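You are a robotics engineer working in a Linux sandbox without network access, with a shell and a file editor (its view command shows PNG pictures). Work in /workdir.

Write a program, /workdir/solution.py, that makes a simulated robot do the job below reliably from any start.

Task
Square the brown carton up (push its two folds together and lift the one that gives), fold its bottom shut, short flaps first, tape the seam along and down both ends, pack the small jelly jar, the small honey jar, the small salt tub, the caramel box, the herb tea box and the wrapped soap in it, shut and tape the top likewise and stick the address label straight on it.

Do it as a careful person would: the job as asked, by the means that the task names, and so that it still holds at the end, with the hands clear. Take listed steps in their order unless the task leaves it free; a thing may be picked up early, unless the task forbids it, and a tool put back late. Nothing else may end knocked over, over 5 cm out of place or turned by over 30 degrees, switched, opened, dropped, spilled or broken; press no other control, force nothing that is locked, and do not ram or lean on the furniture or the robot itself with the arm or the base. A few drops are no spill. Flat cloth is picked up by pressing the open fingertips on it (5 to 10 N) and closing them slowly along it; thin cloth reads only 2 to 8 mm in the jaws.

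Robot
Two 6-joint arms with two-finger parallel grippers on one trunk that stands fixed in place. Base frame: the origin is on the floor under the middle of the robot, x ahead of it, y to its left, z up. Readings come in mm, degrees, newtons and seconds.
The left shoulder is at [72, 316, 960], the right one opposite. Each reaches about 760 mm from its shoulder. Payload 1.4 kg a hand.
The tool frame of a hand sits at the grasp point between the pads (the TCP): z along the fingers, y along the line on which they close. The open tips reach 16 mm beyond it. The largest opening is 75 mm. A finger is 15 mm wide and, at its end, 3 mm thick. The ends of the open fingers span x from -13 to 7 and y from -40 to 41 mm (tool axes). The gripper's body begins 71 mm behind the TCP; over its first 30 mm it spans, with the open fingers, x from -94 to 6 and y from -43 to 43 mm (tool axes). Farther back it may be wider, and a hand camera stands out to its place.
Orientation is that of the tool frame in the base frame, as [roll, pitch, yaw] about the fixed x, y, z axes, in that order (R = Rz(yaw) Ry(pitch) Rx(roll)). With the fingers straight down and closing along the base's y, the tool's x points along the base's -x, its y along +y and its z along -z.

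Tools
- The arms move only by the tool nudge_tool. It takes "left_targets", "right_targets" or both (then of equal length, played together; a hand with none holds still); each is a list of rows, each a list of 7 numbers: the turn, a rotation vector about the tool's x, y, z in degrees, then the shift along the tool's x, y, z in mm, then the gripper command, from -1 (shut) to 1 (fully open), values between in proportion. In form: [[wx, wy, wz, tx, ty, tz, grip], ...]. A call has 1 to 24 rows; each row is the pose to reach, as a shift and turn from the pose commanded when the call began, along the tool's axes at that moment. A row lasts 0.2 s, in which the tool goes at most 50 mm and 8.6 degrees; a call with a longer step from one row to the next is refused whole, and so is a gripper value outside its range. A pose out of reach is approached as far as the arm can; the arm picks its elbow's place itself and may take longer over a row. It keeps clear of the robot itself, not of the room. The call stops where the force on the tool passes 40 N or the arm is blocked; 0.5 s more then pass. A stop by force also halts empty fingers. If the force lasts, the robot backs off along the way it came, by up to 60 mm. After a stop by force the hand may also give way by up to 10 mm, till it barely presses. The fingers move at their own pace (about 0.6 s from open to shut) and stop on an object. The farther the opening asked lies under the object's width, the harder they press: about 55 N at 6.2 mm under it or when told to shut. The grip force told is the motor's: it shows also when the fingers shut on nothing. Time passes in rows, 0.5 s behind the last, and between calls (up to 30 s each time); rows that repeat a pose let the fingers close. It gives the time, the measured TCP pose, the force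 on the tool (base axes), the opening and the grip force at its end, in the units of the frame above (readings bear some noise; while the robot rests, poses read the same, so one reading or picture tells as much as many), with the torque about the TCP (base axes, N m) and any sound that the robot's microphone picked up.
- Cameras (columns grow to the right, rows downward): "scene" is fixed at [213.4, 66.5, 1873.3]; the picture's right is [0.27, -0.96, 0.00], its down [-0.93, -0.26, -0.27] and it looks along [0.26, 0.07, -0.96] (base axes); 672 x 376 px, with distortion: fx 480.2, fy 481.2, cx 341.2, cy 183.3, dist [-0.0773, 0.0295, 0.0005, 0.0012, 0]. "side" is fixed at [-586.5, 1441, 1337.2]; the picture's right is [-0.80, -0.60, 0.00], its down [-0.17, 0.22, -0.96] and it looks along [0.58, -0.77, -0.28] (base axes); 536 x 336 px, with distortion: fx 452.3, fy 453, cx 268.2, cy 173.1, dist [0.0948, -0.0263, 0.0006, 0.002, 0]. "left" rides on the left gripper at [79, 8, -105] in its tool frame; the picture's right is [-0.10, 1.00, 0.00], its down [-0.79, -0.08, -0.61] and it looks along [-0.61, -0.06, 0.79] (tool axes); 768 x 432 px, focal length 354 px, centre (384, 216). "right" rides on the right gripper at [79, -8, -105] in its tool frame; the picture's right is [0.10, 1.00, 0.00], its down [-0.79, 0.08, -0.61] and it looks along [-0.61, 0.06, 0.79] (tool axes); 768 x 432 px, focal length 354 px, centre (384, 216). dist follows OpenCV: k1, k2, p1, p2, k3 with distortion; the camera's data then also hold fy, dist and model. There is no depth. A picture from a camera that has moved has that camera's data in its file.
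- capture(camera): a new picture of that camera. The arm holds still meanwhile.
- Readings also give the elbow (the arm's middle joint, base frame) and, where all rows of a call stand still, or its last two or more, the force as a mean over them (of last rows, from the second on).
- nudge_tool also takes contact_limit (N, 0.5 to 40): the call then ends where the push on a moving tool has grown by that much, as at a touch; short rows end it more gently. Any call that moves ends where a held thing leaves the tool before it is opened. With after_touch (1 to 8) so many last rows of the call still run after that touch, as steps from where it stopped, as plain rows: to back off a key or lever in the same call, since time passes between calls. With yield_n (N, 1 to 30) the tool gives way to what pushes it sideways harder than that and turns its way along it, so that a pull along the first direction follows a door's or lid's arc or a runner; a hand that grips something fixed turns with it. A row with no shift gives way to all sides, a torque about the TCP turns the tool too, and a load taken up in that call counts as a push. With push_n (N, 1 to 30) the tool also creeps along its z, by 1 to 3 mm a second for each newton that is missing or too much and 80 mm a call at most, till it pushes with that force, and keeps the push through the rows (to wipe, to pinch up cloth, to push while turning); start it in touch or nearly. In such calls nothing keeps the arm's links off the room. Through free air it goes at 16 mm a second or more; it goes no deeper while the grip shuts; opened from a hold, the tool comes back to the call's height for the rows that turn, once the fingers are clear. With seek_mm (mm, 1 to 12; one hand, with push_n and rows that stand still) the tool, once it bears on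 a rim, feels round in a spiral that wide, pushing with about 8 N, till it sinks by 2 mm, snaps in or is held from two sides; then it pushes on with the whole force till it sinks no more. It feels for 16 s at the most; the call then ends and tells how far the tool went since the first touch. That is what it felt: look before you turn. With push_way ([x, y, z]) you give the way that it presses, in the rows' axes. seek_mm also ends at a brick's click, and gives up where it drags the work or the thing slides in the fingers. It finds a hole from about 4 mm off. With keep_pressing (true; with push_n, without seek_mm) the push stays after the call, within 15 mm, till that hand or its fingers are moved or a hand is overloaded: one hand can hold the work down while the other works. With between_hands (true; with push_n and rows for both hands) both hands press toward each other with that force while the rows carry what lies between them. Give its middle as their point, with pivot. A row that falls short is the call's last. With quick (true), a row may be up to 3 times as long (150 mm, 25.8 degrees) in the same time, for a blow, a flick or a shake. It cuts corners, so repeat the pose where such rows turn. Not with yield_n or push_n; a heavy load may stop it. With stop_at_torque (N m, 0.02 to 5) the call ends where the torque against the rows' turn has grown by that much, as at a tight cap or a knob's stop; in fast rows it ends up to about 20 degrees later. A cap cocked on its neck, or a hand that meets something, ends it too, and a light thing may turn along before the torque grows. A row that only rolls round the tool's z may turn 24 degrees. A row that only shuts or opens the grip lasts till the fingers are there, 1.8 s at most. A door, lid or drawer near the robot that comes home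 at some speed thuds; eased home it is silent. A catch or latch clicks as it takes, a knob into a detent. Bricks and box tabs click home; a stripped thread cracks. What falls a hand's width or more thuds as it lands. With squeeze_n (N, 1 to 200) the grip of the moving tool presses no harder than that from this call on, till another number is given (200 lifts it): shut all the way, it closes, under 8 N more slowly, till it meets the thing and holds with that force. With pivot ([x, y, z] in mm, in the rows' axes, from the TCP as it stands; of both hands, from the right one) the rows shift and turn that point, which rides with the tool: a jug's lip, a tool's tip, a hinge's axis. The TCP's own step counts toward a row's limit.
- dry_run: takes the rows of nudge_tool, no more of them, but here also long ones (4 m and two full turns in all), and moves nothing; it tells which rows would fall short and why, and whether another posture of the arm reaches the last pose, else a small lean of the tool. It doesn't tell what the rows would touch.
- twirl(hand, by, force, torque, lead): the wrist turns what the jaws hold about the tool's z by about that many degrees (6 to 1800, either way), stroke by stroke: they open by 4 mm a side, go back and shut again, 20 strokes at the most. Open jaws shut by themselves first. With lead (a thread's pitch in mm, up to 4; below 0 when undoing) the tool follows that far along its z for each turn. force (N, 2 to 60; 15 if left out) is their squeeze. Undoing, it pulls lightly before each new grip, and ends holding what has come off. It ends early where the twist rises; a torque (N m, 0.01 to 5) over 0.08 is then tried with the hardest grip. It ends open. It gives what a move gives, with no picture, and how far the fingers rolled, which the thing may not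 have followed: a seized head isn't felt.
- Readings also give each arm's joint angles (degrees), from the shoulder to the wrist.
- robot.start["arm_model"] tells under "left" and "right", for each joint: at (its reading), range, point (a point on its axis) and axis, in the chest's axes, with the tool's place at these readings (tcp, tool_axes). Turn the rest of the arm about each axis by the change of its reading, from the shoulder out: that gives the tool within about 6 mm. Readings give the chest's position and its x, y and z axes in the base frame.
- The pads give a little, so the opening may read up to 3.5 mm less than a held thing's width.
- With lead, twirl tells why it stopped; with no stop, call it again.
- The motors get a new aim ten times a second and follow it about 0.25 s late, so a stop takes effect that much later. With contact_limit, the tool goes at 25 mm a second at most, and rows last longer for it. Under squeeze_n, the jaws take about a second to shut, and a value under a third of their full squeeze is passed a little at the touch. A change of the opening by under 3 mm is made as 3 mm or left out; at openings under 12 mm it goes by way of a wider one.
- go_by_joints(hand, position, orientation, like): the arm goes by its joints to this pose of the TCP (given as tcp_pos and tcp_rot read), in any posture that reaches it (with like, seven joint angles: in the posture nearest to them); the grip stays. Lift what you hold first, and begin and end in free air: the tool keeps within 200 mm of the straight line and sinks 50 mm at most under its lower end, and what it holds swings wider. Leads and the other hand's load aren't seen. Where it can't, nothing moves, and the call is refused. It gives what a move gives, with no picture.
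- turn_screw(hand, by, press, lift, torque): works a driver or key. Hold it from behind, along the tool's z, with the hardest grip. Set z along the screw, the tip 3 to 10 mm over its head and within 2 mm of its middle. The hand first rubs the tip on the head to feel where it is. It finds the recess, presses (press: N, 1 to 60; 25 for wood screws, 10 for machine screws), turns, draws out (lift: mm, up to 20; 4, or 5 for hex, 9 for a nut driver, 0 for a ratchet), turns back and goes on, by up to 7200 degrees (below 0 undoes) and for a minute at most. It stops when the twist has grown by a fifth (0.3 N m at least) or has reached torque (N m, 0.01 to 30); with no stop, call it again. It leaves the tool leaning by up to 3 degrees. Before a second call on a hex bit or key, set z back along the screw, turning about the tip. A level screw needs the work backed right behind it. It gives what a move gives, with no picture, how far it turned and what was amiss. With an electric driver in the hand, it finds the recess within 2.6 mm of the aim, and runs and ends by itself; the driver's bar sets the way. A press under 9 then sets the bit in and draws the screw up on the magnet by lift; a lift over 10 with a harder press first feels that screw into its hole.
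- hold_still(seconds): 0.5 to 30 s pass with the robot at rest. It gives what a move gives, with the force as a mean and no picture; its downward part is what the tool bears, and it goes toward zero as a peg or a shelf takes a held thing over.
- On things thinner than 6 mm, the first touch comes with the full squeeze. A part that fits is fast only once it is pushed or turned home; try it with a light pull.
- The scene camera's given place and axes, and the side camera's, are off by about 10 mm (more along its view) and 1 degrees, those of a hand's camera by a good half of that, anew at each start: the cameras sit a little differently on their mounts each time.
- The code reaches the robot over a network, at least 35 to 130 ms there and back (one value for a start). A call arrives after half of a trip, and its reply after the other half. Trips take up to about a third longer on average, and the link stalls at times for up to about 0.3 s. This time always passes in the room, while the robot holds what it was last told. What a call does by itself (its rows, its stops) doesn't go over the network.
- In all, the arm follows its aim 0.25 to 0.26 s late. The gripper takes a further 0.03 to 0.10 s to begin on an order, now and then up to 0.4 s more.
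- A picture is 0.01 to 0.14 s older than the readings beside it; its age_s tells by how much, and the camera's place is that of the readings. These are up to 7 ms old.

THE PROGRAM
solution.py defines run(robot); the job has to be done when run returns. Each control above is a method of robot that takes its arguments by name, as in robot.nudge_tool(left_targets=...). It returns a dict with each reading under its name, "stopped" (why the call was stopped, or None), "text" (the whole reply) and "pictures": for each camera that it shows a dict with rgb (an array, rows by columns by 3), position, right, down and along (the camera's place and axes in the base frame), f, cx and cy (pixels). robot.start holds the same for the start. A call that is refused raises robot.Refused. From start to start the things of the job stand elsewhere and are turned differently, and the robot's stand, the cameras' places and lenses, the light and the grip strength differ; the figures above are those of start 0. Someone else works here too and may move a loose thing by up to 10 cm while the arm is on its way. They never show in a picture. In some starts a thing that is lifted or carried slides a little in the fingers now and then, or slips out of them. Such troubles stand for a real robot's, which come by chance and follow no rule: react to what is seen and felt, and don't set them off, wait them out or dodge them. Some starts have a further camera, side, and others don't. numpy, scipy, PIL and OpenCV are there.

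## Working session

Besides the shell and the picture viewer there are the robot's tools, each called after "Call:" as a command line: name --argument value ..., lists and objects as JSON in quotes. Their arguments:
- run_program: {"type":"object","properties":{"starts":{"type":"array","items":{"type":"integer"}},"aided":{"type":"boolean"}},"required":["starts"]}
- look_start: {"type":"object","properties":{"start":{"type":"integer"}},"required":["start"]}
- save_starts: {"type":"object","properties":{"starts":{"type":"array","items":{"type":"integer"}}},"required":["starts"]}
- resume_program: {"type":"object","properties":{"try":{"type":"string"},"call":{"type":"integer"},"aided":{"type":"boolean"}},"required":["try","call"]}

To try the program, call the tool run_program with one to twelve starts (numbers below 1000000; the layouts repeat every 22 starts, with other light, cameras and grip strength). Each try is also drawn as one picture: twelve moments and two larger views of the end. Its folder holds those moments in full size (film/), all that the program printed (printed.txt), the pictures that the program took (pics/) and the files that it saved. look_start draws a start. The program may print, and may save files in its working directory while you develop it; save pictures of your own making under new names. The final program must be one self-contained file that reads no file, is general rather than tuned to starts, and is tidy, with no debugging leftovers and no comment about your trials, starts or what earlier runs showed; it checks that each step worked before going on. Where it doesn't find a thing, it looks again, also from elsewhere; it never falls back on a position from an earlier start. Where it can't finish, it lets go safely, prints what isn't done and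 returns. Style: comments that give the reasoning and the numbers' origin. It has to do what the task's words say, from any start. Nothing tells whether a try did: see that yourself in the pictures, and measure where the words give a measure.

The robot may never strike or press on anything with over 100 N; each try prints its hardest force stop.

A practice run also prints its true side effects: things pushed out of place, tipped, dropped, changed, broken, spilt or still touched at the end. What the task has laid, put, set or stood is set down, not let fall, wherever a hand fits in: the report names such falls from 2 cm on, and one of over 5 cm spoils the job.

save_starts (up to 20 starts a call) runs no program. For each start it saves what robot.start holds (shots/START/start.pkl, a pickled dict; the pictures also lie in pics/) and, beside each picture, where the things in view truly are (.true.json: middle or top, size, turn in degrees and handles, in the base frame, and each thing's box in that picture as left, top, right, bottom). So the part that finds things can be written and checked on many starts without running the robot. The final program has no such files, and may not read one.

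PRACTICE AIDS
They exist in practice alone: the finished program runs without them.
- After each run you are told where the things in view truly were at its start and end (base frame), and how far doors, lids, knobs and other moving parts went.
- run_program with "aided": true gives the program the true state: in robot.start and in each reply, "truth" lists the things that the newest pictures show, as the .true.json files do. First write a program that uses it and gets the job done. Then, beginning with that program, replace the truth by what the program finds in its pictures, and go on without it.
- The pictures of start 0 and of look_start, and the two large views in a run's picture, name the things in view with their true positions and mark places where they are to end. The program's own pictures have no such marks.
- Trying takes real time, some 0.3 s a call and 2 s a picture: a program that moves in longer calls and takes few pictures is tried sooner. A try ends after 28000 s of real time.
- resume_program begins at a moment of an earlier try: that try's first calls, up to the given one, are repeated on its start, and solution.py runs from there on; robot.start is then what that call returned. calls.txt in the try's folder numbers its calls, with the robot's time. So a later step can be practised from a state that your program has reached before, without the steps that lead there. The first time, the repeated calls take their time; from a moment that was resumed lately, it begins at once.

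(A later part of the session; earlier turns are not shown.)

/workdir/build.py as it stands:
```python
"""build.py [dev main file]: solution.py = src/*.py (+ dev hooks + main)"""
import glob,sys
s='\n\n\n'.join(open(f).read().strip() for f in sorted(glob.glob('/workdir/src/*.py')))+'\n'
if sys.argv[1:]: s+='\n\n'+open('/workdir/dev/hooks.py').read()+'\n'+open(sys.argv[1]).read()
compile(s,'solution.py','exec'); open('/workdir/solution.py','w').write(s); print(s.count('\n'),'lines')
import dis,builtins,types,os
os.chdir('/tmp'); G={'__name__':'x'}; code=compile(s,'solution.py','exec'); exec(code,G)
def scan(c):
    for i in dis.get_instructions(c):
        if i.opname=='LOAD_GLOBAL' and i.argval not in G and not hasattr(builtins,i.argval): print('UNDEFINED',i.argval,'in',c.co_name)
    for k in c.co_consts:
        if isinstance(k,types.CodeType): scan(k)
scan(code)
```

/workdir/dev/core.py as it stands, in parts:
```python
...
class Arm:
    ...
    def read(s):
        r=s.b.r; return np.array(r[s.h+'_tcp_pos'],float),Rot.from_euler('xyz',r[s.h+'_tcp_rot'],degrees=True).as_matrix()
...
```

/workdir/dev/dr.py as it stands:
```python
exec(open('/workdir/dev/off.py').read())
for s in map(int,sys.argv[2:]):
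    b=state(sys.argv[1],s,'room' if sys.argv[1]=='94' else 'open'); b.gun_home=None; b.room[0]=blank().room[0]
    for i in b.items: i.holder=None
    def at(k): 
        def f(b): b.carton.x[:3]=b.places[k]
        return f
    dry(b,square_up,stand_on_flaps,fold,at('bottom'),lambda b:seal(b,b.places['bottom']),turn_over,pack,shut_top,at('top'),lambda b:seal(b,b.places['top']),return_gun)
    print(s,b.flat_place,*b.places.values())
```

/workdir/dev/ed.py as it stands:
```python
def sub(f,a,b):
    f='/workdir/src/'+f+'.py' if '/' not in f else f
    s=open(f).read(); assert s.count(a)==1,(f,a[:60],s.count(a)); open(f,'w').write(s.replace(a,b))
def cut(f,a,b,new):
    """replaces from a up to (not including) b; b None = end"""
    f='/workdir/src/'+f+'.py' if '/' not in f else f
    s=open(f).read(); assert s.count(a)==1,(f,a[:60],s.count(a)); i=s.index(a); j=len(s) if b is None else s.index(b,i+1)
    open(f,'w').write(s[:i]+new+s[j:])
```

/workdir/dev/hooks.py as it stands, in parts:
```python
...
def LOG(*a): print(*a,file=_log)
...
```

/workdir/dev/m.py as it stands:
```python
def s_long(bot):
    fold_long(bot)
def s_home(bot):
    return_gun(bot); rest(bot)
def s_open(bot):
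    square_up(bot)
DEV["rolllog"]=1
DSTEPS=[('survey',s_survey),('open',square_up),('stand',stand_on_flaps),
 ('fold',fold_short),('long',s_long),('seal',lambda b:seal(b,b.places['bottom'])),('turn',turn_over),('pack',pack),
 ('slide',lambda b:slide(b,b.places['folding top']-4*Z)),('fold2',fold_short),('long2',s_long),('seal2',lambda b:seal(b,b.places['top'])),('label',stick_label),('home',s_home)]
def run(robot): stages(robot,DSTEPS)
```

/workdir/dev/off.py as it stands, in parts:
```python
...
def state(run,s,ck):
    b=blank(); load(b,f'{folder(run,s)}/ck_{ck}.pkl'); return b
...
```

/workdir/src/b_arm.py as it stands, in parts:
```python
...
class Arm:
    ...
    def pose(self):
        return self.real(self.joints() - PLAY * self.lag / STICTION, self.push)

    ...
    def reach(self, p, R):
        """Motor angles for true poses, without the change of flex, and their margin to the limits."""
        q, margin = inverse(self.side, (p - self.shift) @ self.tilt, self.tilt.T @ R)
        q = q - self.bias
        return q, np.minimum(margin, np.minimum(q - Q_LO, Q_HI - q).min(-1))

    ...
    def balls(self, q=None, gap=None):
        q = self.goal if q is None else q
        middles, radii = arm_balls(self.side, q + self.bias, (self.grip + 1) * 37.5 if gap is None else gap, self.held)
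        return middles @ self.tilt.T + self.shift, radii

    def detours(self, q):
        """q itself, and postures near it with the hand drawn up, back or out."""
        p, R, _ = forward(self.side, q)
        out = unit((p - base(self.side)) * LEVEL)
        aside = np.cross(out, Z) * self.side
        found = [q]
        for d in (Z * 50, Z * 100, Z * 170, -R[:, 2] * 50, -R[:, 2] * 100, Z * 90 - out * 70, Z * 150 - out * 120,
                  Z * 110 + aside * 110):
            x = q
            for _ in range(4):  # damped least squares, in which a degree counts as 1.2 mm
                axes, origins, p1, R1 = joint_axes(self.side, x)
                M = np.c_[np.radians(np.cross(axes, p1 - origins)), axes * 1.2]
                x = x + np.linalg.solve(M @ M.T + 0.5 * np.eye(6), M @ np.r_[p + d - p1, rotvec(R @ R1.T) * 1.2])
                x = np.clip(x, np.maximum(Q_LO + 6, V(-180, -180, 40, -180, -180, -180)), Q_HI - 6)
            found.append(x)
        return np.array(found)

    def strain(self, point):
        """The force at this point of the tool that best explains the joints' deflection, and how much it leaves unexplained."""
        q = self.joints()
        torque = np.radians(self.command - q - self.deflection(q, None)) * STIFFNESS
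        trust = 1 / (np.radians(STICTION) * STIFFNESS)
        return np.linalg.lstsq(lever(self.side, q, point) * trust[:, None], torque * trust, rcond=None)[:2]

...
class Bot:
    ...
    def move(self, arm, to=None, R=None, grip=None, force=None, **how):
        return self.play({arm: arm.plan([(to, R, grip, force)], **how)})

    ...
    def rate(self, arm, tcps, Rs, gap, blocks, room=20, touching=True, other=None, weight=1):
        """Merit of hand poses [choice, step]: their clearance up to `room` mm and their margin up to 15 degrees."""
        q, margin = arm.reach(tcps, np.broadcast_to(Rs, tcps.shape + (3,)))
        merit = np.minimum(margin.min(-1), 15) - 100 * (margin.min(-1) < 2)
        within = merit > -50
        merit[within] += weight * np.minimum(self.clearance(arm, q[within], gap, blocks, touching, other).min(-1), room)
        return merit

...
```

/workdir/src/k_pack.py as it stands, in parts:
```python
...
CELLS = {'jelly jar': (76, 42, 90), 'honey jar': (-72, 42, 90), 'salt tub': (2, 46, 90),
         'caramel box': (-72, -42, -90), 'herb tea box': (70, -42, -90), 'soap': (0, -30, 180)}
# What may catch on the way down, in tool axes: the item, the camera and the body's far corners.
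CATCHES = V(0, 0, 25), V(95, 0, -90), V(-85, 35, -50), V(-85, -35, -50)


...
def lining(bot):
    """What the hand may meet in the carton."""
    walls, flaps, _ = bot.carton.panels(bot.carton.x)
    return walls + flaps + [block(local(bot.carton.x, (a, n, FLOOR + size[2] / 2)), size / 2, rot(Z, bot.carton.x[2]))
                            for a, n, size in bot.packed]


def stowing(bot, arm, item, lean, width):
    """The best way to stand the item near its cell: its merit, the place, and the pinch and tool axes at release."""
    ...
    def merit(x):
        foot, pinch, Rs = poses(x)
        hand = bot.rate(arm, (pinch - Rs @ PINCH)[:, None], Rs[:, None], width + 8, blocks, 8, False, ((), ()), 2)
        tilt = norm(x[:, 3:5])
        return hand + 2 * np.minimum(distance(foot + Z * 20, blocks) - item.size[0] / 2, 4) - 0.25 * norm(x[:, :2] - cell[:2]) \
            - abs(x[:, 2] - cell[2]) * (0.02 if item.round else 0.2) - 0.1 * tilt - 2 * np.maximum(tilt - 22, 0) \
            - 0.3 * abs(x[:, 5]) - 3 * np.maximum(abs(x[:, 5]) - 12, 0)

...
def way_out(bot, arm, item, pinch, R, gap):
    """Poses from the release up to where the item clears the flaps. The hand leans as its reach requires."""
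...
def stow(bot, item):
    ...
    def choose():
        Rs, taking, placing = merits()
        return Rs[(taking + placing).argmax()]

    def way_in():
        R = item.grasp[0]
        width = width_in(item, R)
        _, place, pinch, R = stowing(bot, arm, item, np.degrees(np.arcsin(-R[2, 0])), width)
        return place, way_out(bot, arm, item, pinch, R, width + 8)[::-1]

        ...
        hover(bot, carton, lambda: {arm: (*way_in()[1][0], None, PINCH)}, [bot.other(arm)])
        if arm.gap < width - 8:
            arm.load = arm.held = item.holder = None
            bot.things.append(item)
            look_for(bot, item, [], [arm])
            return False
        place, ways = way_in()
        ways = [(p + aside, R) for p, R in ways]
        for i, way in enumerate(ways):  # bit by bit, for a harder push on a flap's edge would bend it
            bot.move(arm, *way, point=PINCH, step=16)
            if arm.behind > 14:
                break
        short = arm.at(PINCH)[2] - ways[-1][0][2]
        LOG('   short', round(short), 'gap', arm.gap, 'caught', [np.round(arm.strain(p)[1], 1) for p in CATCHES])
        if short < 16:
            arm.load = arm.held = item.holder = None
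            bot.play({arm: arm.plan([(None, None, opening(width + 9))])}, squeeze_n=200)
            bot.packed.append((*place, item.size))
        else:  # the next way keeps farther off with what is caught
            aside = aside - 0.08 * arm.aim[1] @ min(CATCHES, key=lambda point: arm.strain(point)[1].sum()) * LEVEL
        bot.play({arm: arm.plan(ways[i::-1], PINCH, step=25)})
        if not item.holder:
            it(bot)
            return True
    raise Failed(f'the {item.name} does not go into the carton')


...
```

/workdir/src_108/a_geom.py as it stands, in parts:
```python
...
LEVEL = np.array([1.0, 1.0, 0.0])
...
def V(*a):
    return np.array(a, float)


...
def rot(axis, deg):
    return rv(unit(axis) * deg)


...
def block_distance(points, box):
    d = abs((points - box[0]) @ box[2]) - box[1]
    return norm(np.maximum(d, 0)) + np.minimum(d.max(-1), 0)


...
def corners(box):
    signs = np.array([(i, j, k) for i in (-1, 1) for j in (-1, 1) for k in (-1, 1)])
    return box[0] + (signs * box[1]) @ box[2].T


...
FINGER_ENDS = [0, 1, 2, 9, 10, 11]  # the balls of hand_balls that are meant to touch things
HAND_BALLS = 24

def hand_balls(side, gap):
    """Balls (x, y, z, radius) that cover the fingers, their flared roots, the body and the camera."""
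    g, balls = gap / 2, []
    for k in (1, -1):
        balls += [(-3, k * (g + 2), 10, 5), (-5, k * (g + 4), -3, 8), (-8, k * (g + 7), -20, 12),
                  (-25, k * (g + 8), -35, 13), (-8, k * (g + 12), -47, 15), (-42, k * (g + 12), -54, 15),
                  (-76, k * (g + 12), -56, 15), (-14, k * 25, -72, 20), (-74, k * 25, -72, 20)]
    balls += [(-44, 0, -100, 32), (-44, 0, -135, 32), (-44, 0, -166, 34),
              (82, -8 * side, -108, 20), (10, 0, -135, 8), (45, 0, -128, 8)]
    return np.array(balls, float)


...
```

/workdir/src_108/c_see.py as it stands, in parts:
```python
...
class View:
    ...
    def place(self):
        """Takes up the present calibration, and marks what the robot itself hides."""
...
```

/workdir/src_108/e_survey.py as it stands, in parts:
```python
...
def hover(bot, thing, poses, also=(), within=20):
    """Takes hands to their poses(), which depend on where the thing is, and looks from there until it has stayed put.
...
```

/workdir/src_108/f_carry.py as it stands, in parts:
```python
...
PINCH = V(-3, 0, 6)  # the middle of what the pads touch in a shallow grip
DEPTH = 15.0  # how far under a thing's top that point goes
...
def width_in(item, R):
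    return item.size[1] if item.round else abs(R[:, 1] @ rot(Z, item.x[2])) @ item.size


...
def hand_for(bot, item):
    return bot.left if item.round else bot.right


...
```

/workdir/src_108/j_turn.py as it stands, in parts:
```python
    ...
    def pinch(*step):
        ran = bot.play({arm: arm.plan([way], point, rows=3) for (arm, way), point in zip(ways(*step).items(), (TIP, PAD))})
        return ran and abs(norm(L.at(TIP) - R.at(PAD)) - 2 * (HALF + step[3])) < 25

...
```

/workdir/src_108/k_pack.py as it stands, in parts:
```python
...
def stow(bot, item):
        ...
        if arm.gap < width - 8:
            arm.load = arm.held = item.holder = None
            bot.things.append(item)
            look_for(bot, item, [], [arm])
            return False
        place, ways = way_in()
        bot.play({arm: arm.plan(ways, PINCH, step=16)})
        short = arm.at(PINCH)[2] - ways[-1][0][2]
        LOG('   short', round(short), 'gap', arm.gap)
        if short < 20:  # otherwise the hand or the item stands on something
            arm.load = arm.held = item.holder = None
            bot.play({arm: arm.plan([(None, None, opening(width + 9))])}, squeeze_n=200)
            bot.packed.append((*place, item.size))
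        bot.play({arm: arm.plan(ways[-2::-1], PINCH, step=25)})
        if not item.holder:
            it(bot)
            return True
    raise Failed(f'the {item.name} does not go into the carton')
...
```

```bash
cd /workdir; export OMP_NUM_THREADS=1; grep -n "HAND_BALLS" src/*.py; cat > /tmp/e2.py <<'EOF'
exec(open('/workdir/dev/ed.py').read())
import shutil
shutil.copy('/workdir/src_108/b_arm.py','/workdir/src/b_arm.py')
sub('k_pack','''# What may catch on the way down, in tool axes: the item, the camera and the body's far corners.
CATCHES = V(0, 0, 25), V(95, 0, -90), V(-85, 35, -50), V(-85, -35, -50)
''','')
sub('k_pack','''    for _ in range(4):
        hover(bot, carton, lambda: {arm: (*way_in()''','''    for patience in (14, 20, 27, 34):  # mm that the hand may stay behind; a hard push on a flap's edge would bend it
        hover(bot, carton, lambda: {arm: (*way_in()''')
sub('k_pack','''        for i, way in enumerate(ways):  # bit by bit, for a harder push on a flap's edge would bend it
            bot.move(arm, *way, point=PINCH, step=16)
            if arm.behind > 14:
''','''        for i, way in enumerate(ways):
            bot.move(arm, *way, point=PINCH, step=16)
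            if arm.behind > patience:
''')
sub('k_pack','''        LOG('   short', round(short), 'gap', arm.gap, 'caught', [np.round(arm.strain(p)[1], 1) for p in CATCHES])
        if short < 16:''','''        LOG('   short', round(short), 'gap', arm.gap)
        if short < patience:''')
sub('k_pack','''        else:  # the next way keeps farther off with what is caught
            aside = aside - 0.08 * arm.aim[1] @ min(CATCHES, key=lambda point: arm.strain(point)[1].sum()) * LEVEL
''','''        else:  # the hand or the item stands on something, and has given way to where there is room
            aside = aside + 0.3 * (arm.pose()[0] - arm.aim[0]) * LEVEL
''')
sub('k_pack','''        hand = bot.rate(arm, (pinch - Rs @ PINCH)[:, None], Rs[:, None], width + 8, blocks, 8, False, ((), ()), 2)
''','''        tcps = np.stack([pinch - Rs @ (PINCH + Z * back) for back in (0, 20)], 1)
        hand = bot.rate(arm, tcps, Rs[:, None], width + 8, blocks, 8, False, ((), ()), 2)
''')
sub('a_geom','''(82, -8 * side, -108, 20), (10, 0, -135, 8), (45, 0, -128, 8)]''','''(82, -8 * side, -108, 20), (-5, 0, -137, 8), (11, 0, -135, 8), (28, 0, -132, 8), (45, 0, -128, 8)]''')
sub('a_geom','HAND_BALLS = 24','HAND_BALLS = 26')
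EOF
python3 /tmp/e2.py; cat > /tmp/t1.py <<'EOF'
exec(open('/workdir/dev/off.py').read())
b=state(108,41,'slide'); c=b.carton; P=b.packed; M=rot(Z,c.x[2])
for k,name in enumerate(CELLS):
  b.packed=P[:k]; it_=[i for i in b.items if i.name==name][0]; w=width_in(it_,it_.grasp[0]); arm=hand_for(b,it_); L=lining(b); o=[]
  for lean in (-20,-10,0,10,20):
    t=time.time(); m,place,pinch,R=stowing(b,arm,it_,lean,w); cl=[]
    for p,A in way_out(b,arm,it_,pinch,R,w+8):
        q,mg=arm.reach(p-A@PINCH,A); mid,rad=arm.balls(q,w+8); D=np.array([block_distance(mid,x)-rad for x in L]); cl.append(D.min())
    o.append(f'{lean}: m{m:.0f} c{min(cl):.0f} {place.round()} h{pinch[2]-728-(it_.size[2]-DEPTH):.0f}')
  print(name,*o,f'{time.time()-t:.1f}s',sep=' | ')
EOF
python3 /tmp/t1.py
```

```text
src/a_geom.py:188:HAND_BALLS = 24
src/c_see.py:47:            skip = HAND_BALLS if arm is self.arm else 0
jelly jar | -20: m36 c8 [76. 40.] h6 | -10: m36 c8 [76. 42.] h8 | 0: m36 c8 [76. 42.] h10 | 10: m36 c8 [76. 42.] h10 | 20: m35 c8 [76. 42.] h12 | 0.1s
honey jar | -20: m33 c9 [-62.  44.] h5 | -10: m35 c8 [-62.  44.] h4 | 0: m33 c8 [-64.  44.] h4 | 10: m36 c7 [-70.  40.] h7 | 20: m35 c8 [-70.  42.] h8 | 0.2s
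salt tub | -20: m34 c7 [ 2. 46.] h8 | -10: m34 c7 [ 2. 46.] h6 | 0: m35 c7 [ 2. 46.] h6 | 10: m36 c9 [ 2. 46.] h9 | 20: m34 c7 [ 2. 46.] h8 | 0.1s
caramel box | -20: m34 c8 [-68. -38.] h6 | -10: m36 c8 [-72. -42.] h8 | 0: m36 c8 [-72. -44.] h7 | 10: m36 c8 [-72. -42.] h9 | 20: m35 c8 [-72. -42.] h12 | 0.2s
herb tea box | -20: m36 c8 [ 70. -44.] h6 | -10: m37 c9 [ 70. -42.] h7 | 0: m37 c8 [ 70. -42.] h7 | 10: m37 c8 [ 70. -42.] h7 | 20: m36 c8 [ 70. -42.] h9 | 0.1s
soap | -20: m-15 c-16 [  0. -30.] h13 | -10: m17 c-1 [ -2. -26.] h11 | 0: m17 c-2 [  0. -28.] h3 | 10: m18 c-1 [  2. -26.] h8 | 20: m10 c-6 [ -4. -30.] h2 | 0.2s
```

```bash
cd /workdir; cat > /tmp/e3.py <<'EOF'
exec(open('/workdir/dev/ed.py').read())
sub('k_pack','''        if short < patience:
''','''        if short < patience:
            bot.move(arm, arm.aim[0] - Z * 7)  # the planned release is about that high
''')
sub('k_pack',"(taking + placing).argmax()","(taking + 2 * placing).argmax()")
EOF
python3 /tmp/e3.py; python3 build.py dev/m.py; export OMP_NUM_THREADS=1; timeout 500 python3 dev/dr.py 102 11 2>&1 | tail -12 | cut -c1-400
```

```text
3093 lines
t765 standR:J4=-0  let_goR:J4=2 
11 [480. -65. -98.] [480. -45. -32.] [460. -45. -32.] [500. -55. -32.] [500. -55. -32.] [460.  -5. -36.]
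```

Call:
run_program --starts '[52,53,54,55,56,58,59,60,66,69,45,68]' --aided true

```text
start 52: the program ran to its end; ended at 1080 s after 830 calls; force stops 0; side effects: none; picture: runs/112_start52/film.png
truly, at the start (base frame, mm): brown carton middle [430.0, 125.0, 722.0], turned -61.0 degrees; small jelly jar middle [352.0, 292.0, 751.0], turned 175.0 degrees; brown carton inside top [390.0, 104.0, 798.0], turned -61.0 degrees; small honey jar middle [559.0, 305.0, 751.0], turned 135.0 degrees; small salt tub middle [415.0, 390.0, 750.0], turned -33.0 degrees; caramel box middle [382.0, -146.0, 750.0], turned 130.0 degrees; herb tea box middle [357.0, -278.0, 752.0], turned 31.0 degrees; wrapped soap middle [398.0, -442.0, 737.0], turned 177.0 degrees; address label middle [578.0, 424.0, 795.0], turned -72.0 degrees; brown carton left wall middle [413.0, 156.0, 728.0], turned to 2.0 degrees (shut 90.0, open 0.0); brown carton left bottom flap middle [338.0, 115.0, 728.0], turned to 0.0 degrees (shut 90.0, open 0.0); brown carton front bottom flap middle [352.0, 83.0, 722.0], turned to 0.0 degrees (shut 90.0, open 0.0); brown carton back bottom flap middle [423.0, -49.0, 731.0], turned to 0.0 degrees (shut 90.0, open 0.0); brown carton left top flap middle [487.0, 197.0, 728.0], turned to 0.0 degrees (shut 90.0, open 0.0); brown carton front top flap middle [507.0, 168.0, 722.0], turned to 0.0 degrees (shut 90.0, open 0.0); brown carton back wall middle [501.0, -6.0, 731.0], turned to 178.0 degrees (shut 90.0, open 0.0)
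truly, at the end (base frame, mm): brown carton middle [458.0, -114.0, 772.0], turned 146.0 degrees; small jelly jar middle [584.0, -61.0, 758.0], turned 40.0 degrees; brown carton inside top [501.0, -50.0, 728.0], turned 146.0 degrees; small honey jar middle [465.0, 18.0, 758.0], turned 110.0 degrees; small salt tub middle [527.0, -10.0, 753.0], turned -133.0 degrees; caramel box middle [429.0, -46.0, 757.0], turned 150.0 degrees; herb tea box middle [532.0, -118.0, 759.0], turned 55.0 degrees; wrapped soap middle [486.0, -70.0, 740.0], turned 145.0 degrees; address label middle [517.0, -19.0, 825.0], turned -125.0 degrees; brown carton front top flap middle [479.0, -82.0, 823.0], turned to 90.3 degrees (shut 90.0, open 0.0); brown carton right top flap middle [439.0, -7.0, 819.0], turned to 90.0 degrees (shut 90.0, open 0.0); brown carton right wall middle [407.0, 13.0, 772.0], turned to 88.5 degrees (shut 90.0, open 0.0); red tape gun middle [584.0, -300.0, 749.0], turned 55.0 degrees; brown carton left top flap middle [560.0, -91.0, 819.0], turned to 90.0 degrees (shut 90.0, open 0.0); brown carton front bottom flap middle [479.0, -82.0, 722.0], turned to 90.0 degrees (shut 90.0, open 0.0); label feeder middle [603.0, 432.0, 757.0], turned -72.0 degrees
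truly, parts that move: brown carton left wall turns from 90 (shut) to 0 (open) degrees: 2 at the start, 2 to 135 on the way, 88.5 at the end; brown carton left bottom flap turns from 90 (shut) to 0 (open) degrees: 0 at the start, -3.9 to 118.6 on the way, 89.7 at the end; brown carton front bottom flap turns from 90 (shut) to 0 (open) degrees: 0 at the start, -0.1 to 90.3 on the way, 90 at the end; brown carton back bottom flap turns from 90 (shut) to 0 (open) degrees: 0 at the start, -1.4 to 90.3 on the way, 90 at the end; brown carton left top flap turns from 90 (shut) to 0 (open) degrees: 0 at the start, 0 to 104.6 on the way, 90 at the end; brown carton front top flap turns from 90 (shut) to 0 (open) degrees: 0 at the start, -1.8 to 90.3 on the way, 90.3 at the end; brown carton back wall turns from 90 (shut) to 0 (open) degrees: 178 at the start, 45 to 178 on the way, 91.5 at the end; brown carton right bottom flap turns from 90 (shut) to 0 (open) degrees: -0 at the start, -0 to 116.2 on the way, 89.7 at the end
DONE 1080

start 53: the program ran to its end; ended at 1480 s after 1129 calls; force stops 0; side effects: none; picture: runs/112_start53/film.png
truly, at the start (base frame, mm): brown carton middle [477.0, 170.0, 722.0], turned -54.0 degrees; small jelly jar middle [419.0, 429.0, 751.0], turned -41.0 degrees; brown carton inside top [441.0, 144.0, 798.0], turned -54.0 degrees; small honey jar middle [410.0, 520.0, 751.0], turned 40.0 degrees; small salt tub middle [551.0, 598.0, 750.0], turned -99.0 degrees; caramel box middle [364.0, 2.0, 750.0], turned -71.0 degrees; herb tea box middle [366.0, -135.0, 752.0], turned -157.0 degrees; wrapped soap middle [386.0, -399.0, 737.0], turned -124.0 degrees; address label middle [563.0, 470.0, 795.0],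 turned -73.0 degrees; brown carton front bottom flap middle [405.0, 119.0, 722.0], turned to 0.0 degrees (shut 90.0, open 0.0); brown carton back bottom flap middle [493.0, -3.0, 731.0], turned to 0.0 degrees (shut 90.0, open 0.0); brown carton left bottom flap middle [388.0, 149.0, 728.0], turned to 0.0 degrees (shut 90.0, open 0.0); brown carton right bottom flap middle [516.0, -29.0, 724.0], turned to -0.0 degrees (shut 90.0, open 0.0); brown carton back wall middle [565.0, 49.0, 731.0], turned to 178.0 degrees (shut 90.0, open 0.0); brown carton left wall middle [457.0, 199.0, 728.0], turned to 2.0 degrees (shut 90.0, open 0.0); red tape gun middle [589.0, -163.0, 749.0], turned 58.0 degrees
truly, at the end (base frame, mm): brown carton middle [420.0, -12.0, 772.0], turned 146.0 degrees; small jelly jar middle [549.0, 40.0, 758.0], turned 176.0 degrees; brown carton inside top [463.0, 51.0, 728.0], turned 146.0 degrees; small honey jar middle [429.0, 122.0, 758.0], turned -60.0 degrees; small salt tub middle [492.0, 91.0, 753.0], turned 155.0 degrees; caramel box middle [387.0, 56.0, 757.0], turned -122.0 degrees; herb tea box middle [494.0, -17.0, 759.0], turned -123.0 degrees; wrapped soap middle [447.0, 32.0, 740.0], turned 146.0 degrees; address label middle [481.0, 79.0, 825.0], turned -124.0 degrees; brown carton right top flap middle [401.0, 94.0, 819.0], turned to 90.0 degrees (shut 90.0, open 0.0); brown carton right wall middle [369.0, 115.0, 772.0], turned to 88.6 degrees (shut 90.0, open 0.0); brown carton back top flap middle [482.0, 85.0, 823.0], turned to 90.3 degrees (shut 90.0, open 0.0); brown carton front top flap middle [441.0, 19.0, 823.0], turned to 90.3 degrees (shut 90.0, open 0.0); brown carton back wall middle [503.0, 117.0, 772.0], turned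 to 91.4 degrees (shut 90.0, open 0.0); brown carton left top flap middle [522.0, 11.0, 819.0], turned to 90.0 degrees (shut 90.0, open 0.0); brown carton back bottom flap middle [482.0, 85.0, 722.0], turned to 90.0 degrees (shut 90.0, open 0.0)
truly, parts that move: brown carton front bottom flap turns from 90 (shut) to 0 (open) degrees: 0 at the start, -1 to 90.3 on the way, 90 at the end; brown carton back bottom flap turns from 90 (shut) to 0 (open) degrees: 0 at the start, -1.6 to 90.3 on the way, 90 at the end; brown carton left bottom flap turns from 90 (shut) to 0 (open) degrees: 0 at the start, -5.7 to 100.8 on the way, 89.7 at the end; brown carton right bottom flap turns from 90 (shut) to 0 (open) degrees: -0 at the start, -0.1 to 115.8 on the way, 89.7 at the end; brown carton back wall turns from 90 (shut) to 0 (open) degrees: 178 at the start, 45 to 178 on the way, 91.4 at the end; brown carton left wall turns from 90 (shut) to 0 (open) degrees: 2 at the start, 2 to 135 on the way, 88.6 at the end; brown carton left top flap turns from 90 (shut) to 0 (open) degrees: 0 at the start, 0 to 104.4 on the way, 90 at the end; brown carton front top flap turns from 90 (shut) to 0 (open) degrees: 0 at the start, -1.8 to 90.3 on the way, 90.3 at the end
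FAILED home Failed('the parcel could not be slid into place')

start 54: the program ran to its end; ended at 1085 s after 853 calls; force stops 1, the hardest at 40 N; side effects: none; picture: runs/112_start54/film.png
truly, at the start (base frame, mm): small jelly jar middle [508.0, 632.0, 751.0], turned -177.0 degrees; brown carton inside top [440.0, 225.0, 798.0], turned -90.0 degrees; small honey jar middle [442.0, 427.0, 751.0], turned -118.0 degrees; small salt tub middle [437.0, 659.0, 750.0], turned 89.0 degrees; caramel box middle [340.0, -223.0, 750.0], turned -92.0 degrees; herb tea box middle [360.0, -93.0, 752.0], turned -134.0 degrees; wrapped soap middle [357.0, -330.0, 737.0], turned -131.0 degrees; address label middle [555.0, 485.0, 795.0], turned -90.0 degrees; brown carton back bottom flap middle [396.0, 75.0, 731.0], turned to 0.0 degrees (shut 90.0, open 0.0); brown carton left bottom flap middle [400.0, 260.0, 728.0], turned to 0.0 degrees (shut 90.0, open 0.0); brown carton back wall middle [485.0, 75.0, 731.0], turned to 178.0 degrees (shut 90.0, open 0.0); brown carton front bottom flap middle [396.0, 225.0, 722.0], turned to 0.0 degrees (shut 90.0, open 0.0); brown carton left wall middle [485.0, 260.0, 728.0], turned to 2.0 degrees (shut 90.0, open 0.0); brown carton back top flap middle [574.0, 75.0, 731.0], turned to 0.0 degrees (shut 90.0, open 0.0); brown carton left top flap middle [570.0, 260.0, 728.0], turned to 0.0 degrees (shut 90.0, open 0.0); brown carton front top flap middle [574.0, 225.0, 722.0], turned to 0.0 degrees (shut 90.0, open 0.0)
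truly, at the end (base frame, mm): brown carton middle [423.0, -85.0, 772.0], turned 145.0 degrees; small jelly jar middle [558.0, -26.0, 758.0], turned 17.0 degrees; brown carton inside top [467.0, -22.0, 728.0], turned 145.0 degrees; small honey jar middle [437.0, 51.0, 758.0], turned 148.0 degrees; small salt tub middle [496.0, 17.0, 753.0], turned -160.0 degrees; caramel box middle [390.0, -15.0, 757.0], turned -33.0 degrees; herb tea box middle [492.0, -93.0, 759.0], turned -124.0 degrees; wrapped soap middle [440.0, -39.0, 742.0], turned 148.0 degrees; address label middle [486.0, 8.0, 825.0], turned -124.0 degrees; brown carton front top flap middle [445.0, -54.0, 823.0], turned to 90.3 degrees (shut 90.0, open 0.0); brown carton right wall middle [373.0, 43.0, 772.0], turned to 88.5 degrees (shut 90.0, open 0.0); brown carton right top flap middle [405.0, 22.0, 819.0], turned to 90.0 degrees (shut 90.0, open 0.0); brown carton left top flap middle [525.0, -63.0, 819.0], turned to 90.0 degrees (shut 90.0, open 0.0); brown carton front bottom flap middle [445.0, -54.0, 722.0], turned to 90.0 degrees (shut 90.0, open 0.0); brown carton back top flap middle [486.0, 12.0, 823.0], turned to 90.3 degrees (shut 90.0, open 0.0); label feeder middle [581.0, 485.0, 757.0], turned -90.0 degrees
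truly, parts that move: brown carton back bottom flap turns from 90 (shut) to 0 (open) degrees: 0 at the start, -1.3 to 90.3 on the way, 90 at the end; brown carton left bottom flap turns from 90 (shut) to 0 (open) degrees: 0 at the start, -5.7 to 105.5 on the way, 89.7 at the end; brown carton back wall turns from 90 (shut) to 0 (open) degrees: 178 at the start, 45 to 178 on the way, 91.5 at the end; brown carton front bottom flap turns from 90 (shut) to 0 (open) degrees: 0 at the start, -1.4 to 90.3 on the way, 90 at the end; brown carton left wall turns from 90 (shut) to 0 (open) degrees: 2 at the start, 2 to 135 on the way, 88.5 at the end; brown carton back top flap turns from 90 (shut) to 0 (open) degrees: 0 at the start, -2 to 90.3 on the way, 90.3 at the end; brown carton left top flap turns from 90 (shut) to 0 (open) degrees: 0 at the start, 0 to 106.6 on the way, 90 at the end; brown carton front top flap turns from 90 (shut) to 0 (open) degrees: 0 at the start, -2.1 to 90.3 on the way, 90.3 at the end
DONE 1085

start 55: the program ran to its end; ended at 1019 s after 803 calls; force stops 0; side effects: none; picture: runs/112_start55/film.png
truly, at the start (base frame, mm): brown carton middle [553.0, 82.0, 722.0], turned -100.0 degrees; small jelly jar middle [503.0, 304.0, 751.0], turned -26.0 degrees; brown carton inside top [509.0, 89.0, 798.0], turned -100.0 degrees; small honey jar middle [534.0, 448.0, 751.0], turned -176.0 degrees; small salt tub middle [443.0, 480.0, 750.0], turned 1.0 degrees; caramel box middle [431.0, -258.0, 750.0], turned 178.0 degrees; herb tea box middle [385.0, -334.0, 752.0], turned 78.0 degrees; wrapped soap middle [442.0, -435.0, 737.0], turned 12.0 degrees; address label middle [657.0, 318.0, 795.0], turned -59.0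 degrees; brown carton left bottom flap middle [475.0, 131.0, 728.0], turned to 0.0 degrees (shut 90.0, open 0.0); brown carton front bottom flap middle [465.0, 97.0, 722.0], turned to 0.0 degrees (shut 90.0, open 0.0); brown carton left wall middle [559.0, 116.0, 728.0], turned to 2.0 degrees (shut 90.0, open 0.0); brown carton back bottom flap middle [439.0, -51.0, 731.0], turned to 0.0 degrees (shut 90.0, open 0.0); brown carton right bottom flap middle [437.0, -86.0, 724.0], turned to -0.0 degrees (shut 90.0, open 0.0); brown carton left top flap middle [642.0, 101.0, 728.0], turned to 0.0 degrees (shut 90.0, open 0.0); brown carton back wall middle [527.0, -66.0, 731.0], turned to 178.0 degrees (shut 90.0, open 0.0)
truly, at the end (base frame, mm): brown carton middle [453.0, -112.0, 772.0], turned 147.0 degrees; small jelly jar middle [578.0, -60.0, 758.0], turned 124.0 degrees; brown carton inside top [495.0, -48.0, 728.0], turned 147.0 degrees; small honey jar middle [467.0, 24.0, 758.0], turned 103.0 degrees; small salt tub middle [528.0, -11.0, 753.0], turned -20.0 degrees; caramel box middle [419.0, -37.0, 757.0], turned 150.0 degrees; herb tea box middle [523.0, -113.0, 759.0], turned 147.0 degrees; wrapped soap middle [475.0, -65.0, 740.0], turned -33.0 degrees; address label middle [513.0, -18.0, 825.0], turned -123.0 degrees; brown carton front top flap middle [474.0, -80.0, 823.0], turned to 90.3 degrees (shut 90.0, open 0.0); brown carton right top flap middle [432.0, -6.0, 819.0], turned to 90.0 degrees (shut 90.0, open 0.0); brown carton right wall middle [400.0, 14.0, 772.0], turned to 88.5 degrees (shut 90.0, open 0.0); brown carton left top flap middle [555.0, -88.0, 819.0], turned to 90.0 degrees (shut 90.0, open 0.0); brown carton front bottom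 flap middle [474.0, -80.0, 722.0], turned to 90.0 degrees (shut 90.0, open 0.0)
truly, parts that move: brown carton left bottom flap turns from 90 (shut) to 0 (open) degrees: 0 at the start, -3.3 to 120.6 on the way, 89.7 at the end; brown carton front bottom flap turns from 90 (shut) to 0 (open) degrees: 0 at the start, -1.5 to 90.3 on the way, 90 at the end; brown carton left wall turns from 90 (shut) to 0 (open) degrees: 2 at the start, 2 to 135 on the way, 88.5 at the end; brown carton back bottom flap turns from 90 (shut) to 0 (open) degrees: 0 at the start, -1.5 to 90.3 on the way, 90 at the end; brown carton right bottom flap turns from 90 (shut) to 0 (open) degrees: -0 at the start, -0 to 115.3 on the way, 89.7 at the end; brown carton left top flap turns from 90 (shut) to 0 (open) degrees: 0 at the start, 0 to 103.5 on the way, 90 at the end; brown carton back wall turns from 90 (shut) to 0 (open) degrees: 178 at the start, 45 to 178 on the way, 91.5 at the end; brown carton right wall turns from 90 (shut) to 0 (open) degrees: 2 at the start, 2 to 135 on the way, 88.5 at the end
DONE 1019

start 56: the program ran to its end; ended at 1082 s after 802 calls; force stops 0; side effects: none; picture: runs/112_start56/film.png
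truly, at the start (base frame, mm): brown carton middle [344.0, 114.0, 722.0], turned -86.0 degrees; small jelly jar middle [409.0, 344.0, 751.0], turned 69.0 degrees; brown carton inside top [300.0, 112.0, 798.0], turned -86.0 degrees; small honey jar middle [318.0, 343.0, 751.0], turned -179.0 degrees; small salt tub middle [325.0, 498.0, 750.0], turned -127.0 degrees; caramel box middle [338.0, -197.0, 750.0], turned 148.0 degrees; herb tea box middle [325.0, -322.0, 752.0], turned 38.0 degrees; wrapped soap middle [316.0, -418.0, 737.0], turned 86.0 degrees; address label middle [634.0, 353.0, 795.0], turned -98.0 degrees; brown carton back bottom flap middle [265.0, -41.0, 731.0], turned to 0.0 degrees (shut 90.0, open 0.0); brown carton back wall middle [354.0, -35.0, 731.0], turned to 178.0 degrees (shut 90.0, open 0.0); brown carton left wall middle [342.0, 149.0, 728.0], turned to 2.0 degrees (shut 90.0, open 0.0); brown carton left bottom flap middle [257.0, 144.0, 728.0], turned to 0.0 degrees (shut 90.0, open 0.0); brown carton left top flap middle [427.0, 155.0, 728.0], turned to 0.0 degrees (shut 90.0, open 0.0); brown carton back top flap middle [442.0, -30.0, 731.0], turned to 0.0 degrees (shut 90.0, open 0.0); brown carton front bottom flap middle [256.0, 109.0, 722.0], turned to 0.0 degrees (shut 90.0, open 0.0)
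truly, at the end (base frame, mm): brown carton middle [456.0, -119.0, 772.0], turned 146.0 degrees; small jelly jar middle [591.0, -61.0, 758.0], turned -56.0 degrees; brown carton inside top [498.0, -55.0, 728.0], turned 146.0 degrees; small honey jar middle [468.0, 15.0, 758.0], turned 79.0 degrees; small salt tub middle [527.0, -14.0, 753.0], turned 133.0 degrees; caramel box middle [421.0, -50.0, 757.0], turned -121.0 degrees; herb tea box middle [537.0, -122.0, 759.0], turned 56.0 degrees; address label middle [513.0, -24.0, 825.0], turned -123.0 degrees; brown carton front top flap middle [477.0, -87.0, 823.0], turned to 90.3 degrees (shut 90.0, open 0.0); red tape gun middle [542.0, -333.0, 749.0], turned 50.0 degrees; brown carton right top flap middle [436.0, -12.0, 819.0], turned to 90.0 degrees (shut 90.0, open 0.0); brown carton right wall middle [404.0, 8.0, 772.0], turned to 88.6 degrees (shut 90.0, open 0.0); brown carton left top flap middle [558.0, -95.0, 819.0], turned to 90.0 degrees (shut 90.0, open 0.0); brown carton front bottom flap middle [477.0, -87.0, 722.0], turned to 90.0 degrees (shut 90.0, open 0.0); brown carton back top flap middle [517.0, -21.0, 823.0], turned to 90.3 degrees (shut 90.0, open 0.0)
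truly, parts that move: brown carton back bottom flap turns from 90 (shut) to 0 (open) degrees: 0 at the start, 0 to 90.3 on the way, 90 at the end; brown carton back wall turns from 90 (shut) to 0 (open) degrees: 178 at the start, 45 to 178 on the way, 91.4 at the end; brown carton left wall turns from 90 (shut) to 0 (open) degrees: 2 at the start, 2 to 135 on the way, 88.6 at the end; brown carton left bottom flap turns from 90 (shut) to 0 (open) degrees: 0 at the start, -4.8 to 103.8 on the way, 89.7 at the end; brown carton left top flap turns from 90 (shut) to 0 (open) degrees: 0 at the start, 0 to 105.5 on the way, 90 at the end; brown carton back top flap turns from 90 (shut) to 0 (open) degrees: 0 at the start, -2.2 to 90.3 on the way, 90.3 at the end; brown carton front bottom flap turns from 90 (shut) to 0 (open) degrees: 0 at the start, 0 to 90.3 on the way, 90 at the end; brown carton front top flap turns from 90 (shut) to 0 (open) degrees: 0 at the start, -1.9 to 90.3 on the way, 90.3 at the end
DONE 1082

start 58: the program ran to its end; ended at 1250 s after 953 calls; force stops 1, the hardest at 40 N; side effects: none; picture: runs/112_start58/film.png
truly, at the start (base frame, mm): brown carton middle [459.0, 228.0, 722.0], turned -63.0 degrees; small jelly jar middle [320.0, 163.0, 751.0], turned -97.0 degrees; brown carton inside top [419.0, 208.0, 798.0], turned -63.0 degrees; small honey jar middle [337.0, 466.0, 751.0], turned -79.0 degrees; small salt tub middle [395.0, 702.0, 750.0], turned -75.0 degrees; caramel box middle [318.0, 17.0, 750.0], turned -112.0 degrees; herb tea box middle [345.0, -109.0, 752.0], turned 135.0 degrees; wrapped soap middle [372.0, -259.0, 737.0], turned 83.0 degrees; address label middle [450.0, 529.0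, 795.0], turned -74.0 degrees; brown carton back bottom flap middle [447.0, 54.0, 731.0], turned to 0.0 degrees (shut 90.0, open 0.0); brown carton left bottom flap middle [367.0, 222.0, 728.0], turned to 0.0 degrees (shut 90.0, open 0.0); brown carton front bottom flap middle [380.0, 188.0, 722.0], turned to 0.0 degrees (shut 90.0, open 0.0); brown carton left wall middle [443.0, 260.0, 728.0], turned to 2.0 degrees (shut 90.0, open 0.0); brown carton right bottom flap middle [466.0, 25.0, 724.0], turned to -0.0 degrees (shut 90.0, open 0.0); brown carton left top flap middle [519.0, 298.0, 728.0], turned to 0.0 degrees (shut 90.0, open 0.0); brown carton back wall middle [526.0, 94.0, 731.0], turned to 178.0 degrees (shut 90.0, open 0.0)
truly, at the end (base frame, mm): brown carton middle [428.0, -88.0, 772.0], turned 147.0 degrees; small jelly jar middle [560.0, -29.0, 758.0], turned 142.0 degrees; brown carton inside top [470.0, -23.0, 728.0], turned 147.0 degrees; small honey jar middle [433.0, 49.0, 758.0], turned -171.0 degrees; small salt tub middle [489.0, 15.0, 753.0], turned 0.0 degrees; caramel box middle [386.0, -25.0, 757.0], turned -34.0 degrees; herb tea box middle [507.0, -91.0, 759.0], turned 146.0 degrees; wrapped soap middle [456.0, -46.0, 740.0], turned -35.0 degrees; address label middle [484.0, 10.0, 825.0], turned -122.0 degrees; brown carton front top flap middle [449.0, -56.0, 823.0], turned to 90.3 degrees (shut 90.0, open 0.0); brown carton right top flap middle [407.0, 19.0, 819.0], turned to 90.0 degrees (shut 90.0, open 0.0); brown carton right wall middle [375.0, 39.0, 772.0], turned to 88.6 degrees (shut 90.0, open 0.0); brown carton left top flap middle [530.0, -63.0, 819.0], turned to 90.0 degrees (shut 90.0, open 0.0); brown carton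 back top flap middle [488.0, 11.0, 823.0], turned to 90.3 degrees (shut 90.0, open 0.0); brown carton front bottom flap middle [449.0, -56.0, 722.0], turned to 90.0 degrees (shut 90.0, open 0.0); brown carton back wall middle [509.0, 43.0, 772.0], turned to 91.4 degrees (shut 90.0, open 0.0)
truly, parts that move: brown carton back bottom flap turns from 90 (shut) to 0 (open) degrees: 0 at the start, -1.4 to 90.3 on the way, 90 at the end; brown carton left bottom flap turns from 90 (shut) to 0 (open) degrees: 0 at the start, -5.5 to 104.2 on the way, 89.7 at the end; brown carton front bottom flap turns from 90 (shut) to 0 (open) degrees: 0 at the start, 0 to 90.3 on the way, 90 at the end; brown carton left wall turns from 90 (shut) to 0 (open) degrees: 2 at the start, 2 to 135 on the way, 88.6 at the end; brown carton right bottom flap turns from 90 (shut) to 0 (open) degrees: -0 at the start, -0 to 116 on the way, 89.7 at the end; brown carton left top flap turns from 90 (shut) to 0 (open) degrees: 0 at the start, 0 to 103.7 on the way, 90 at the end; brown carton back wall turns from 90 (shut) to 0 (open) degrees: 178 at the start, 45 to 178 on the way, 91.4 at the end; brown carton front top flap turns from 90 (shut) to 0 (open) degrees: 0 at the start, -1.8 to 90.3 on the way, 90.3 at the end
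FAILED home Failed('the parcel could not be slid into place')

start 59: the program ran to its end; ended at 1174 s after 895 calls; force stops 0; side effects: none; picture: runs/112_start59/film.png
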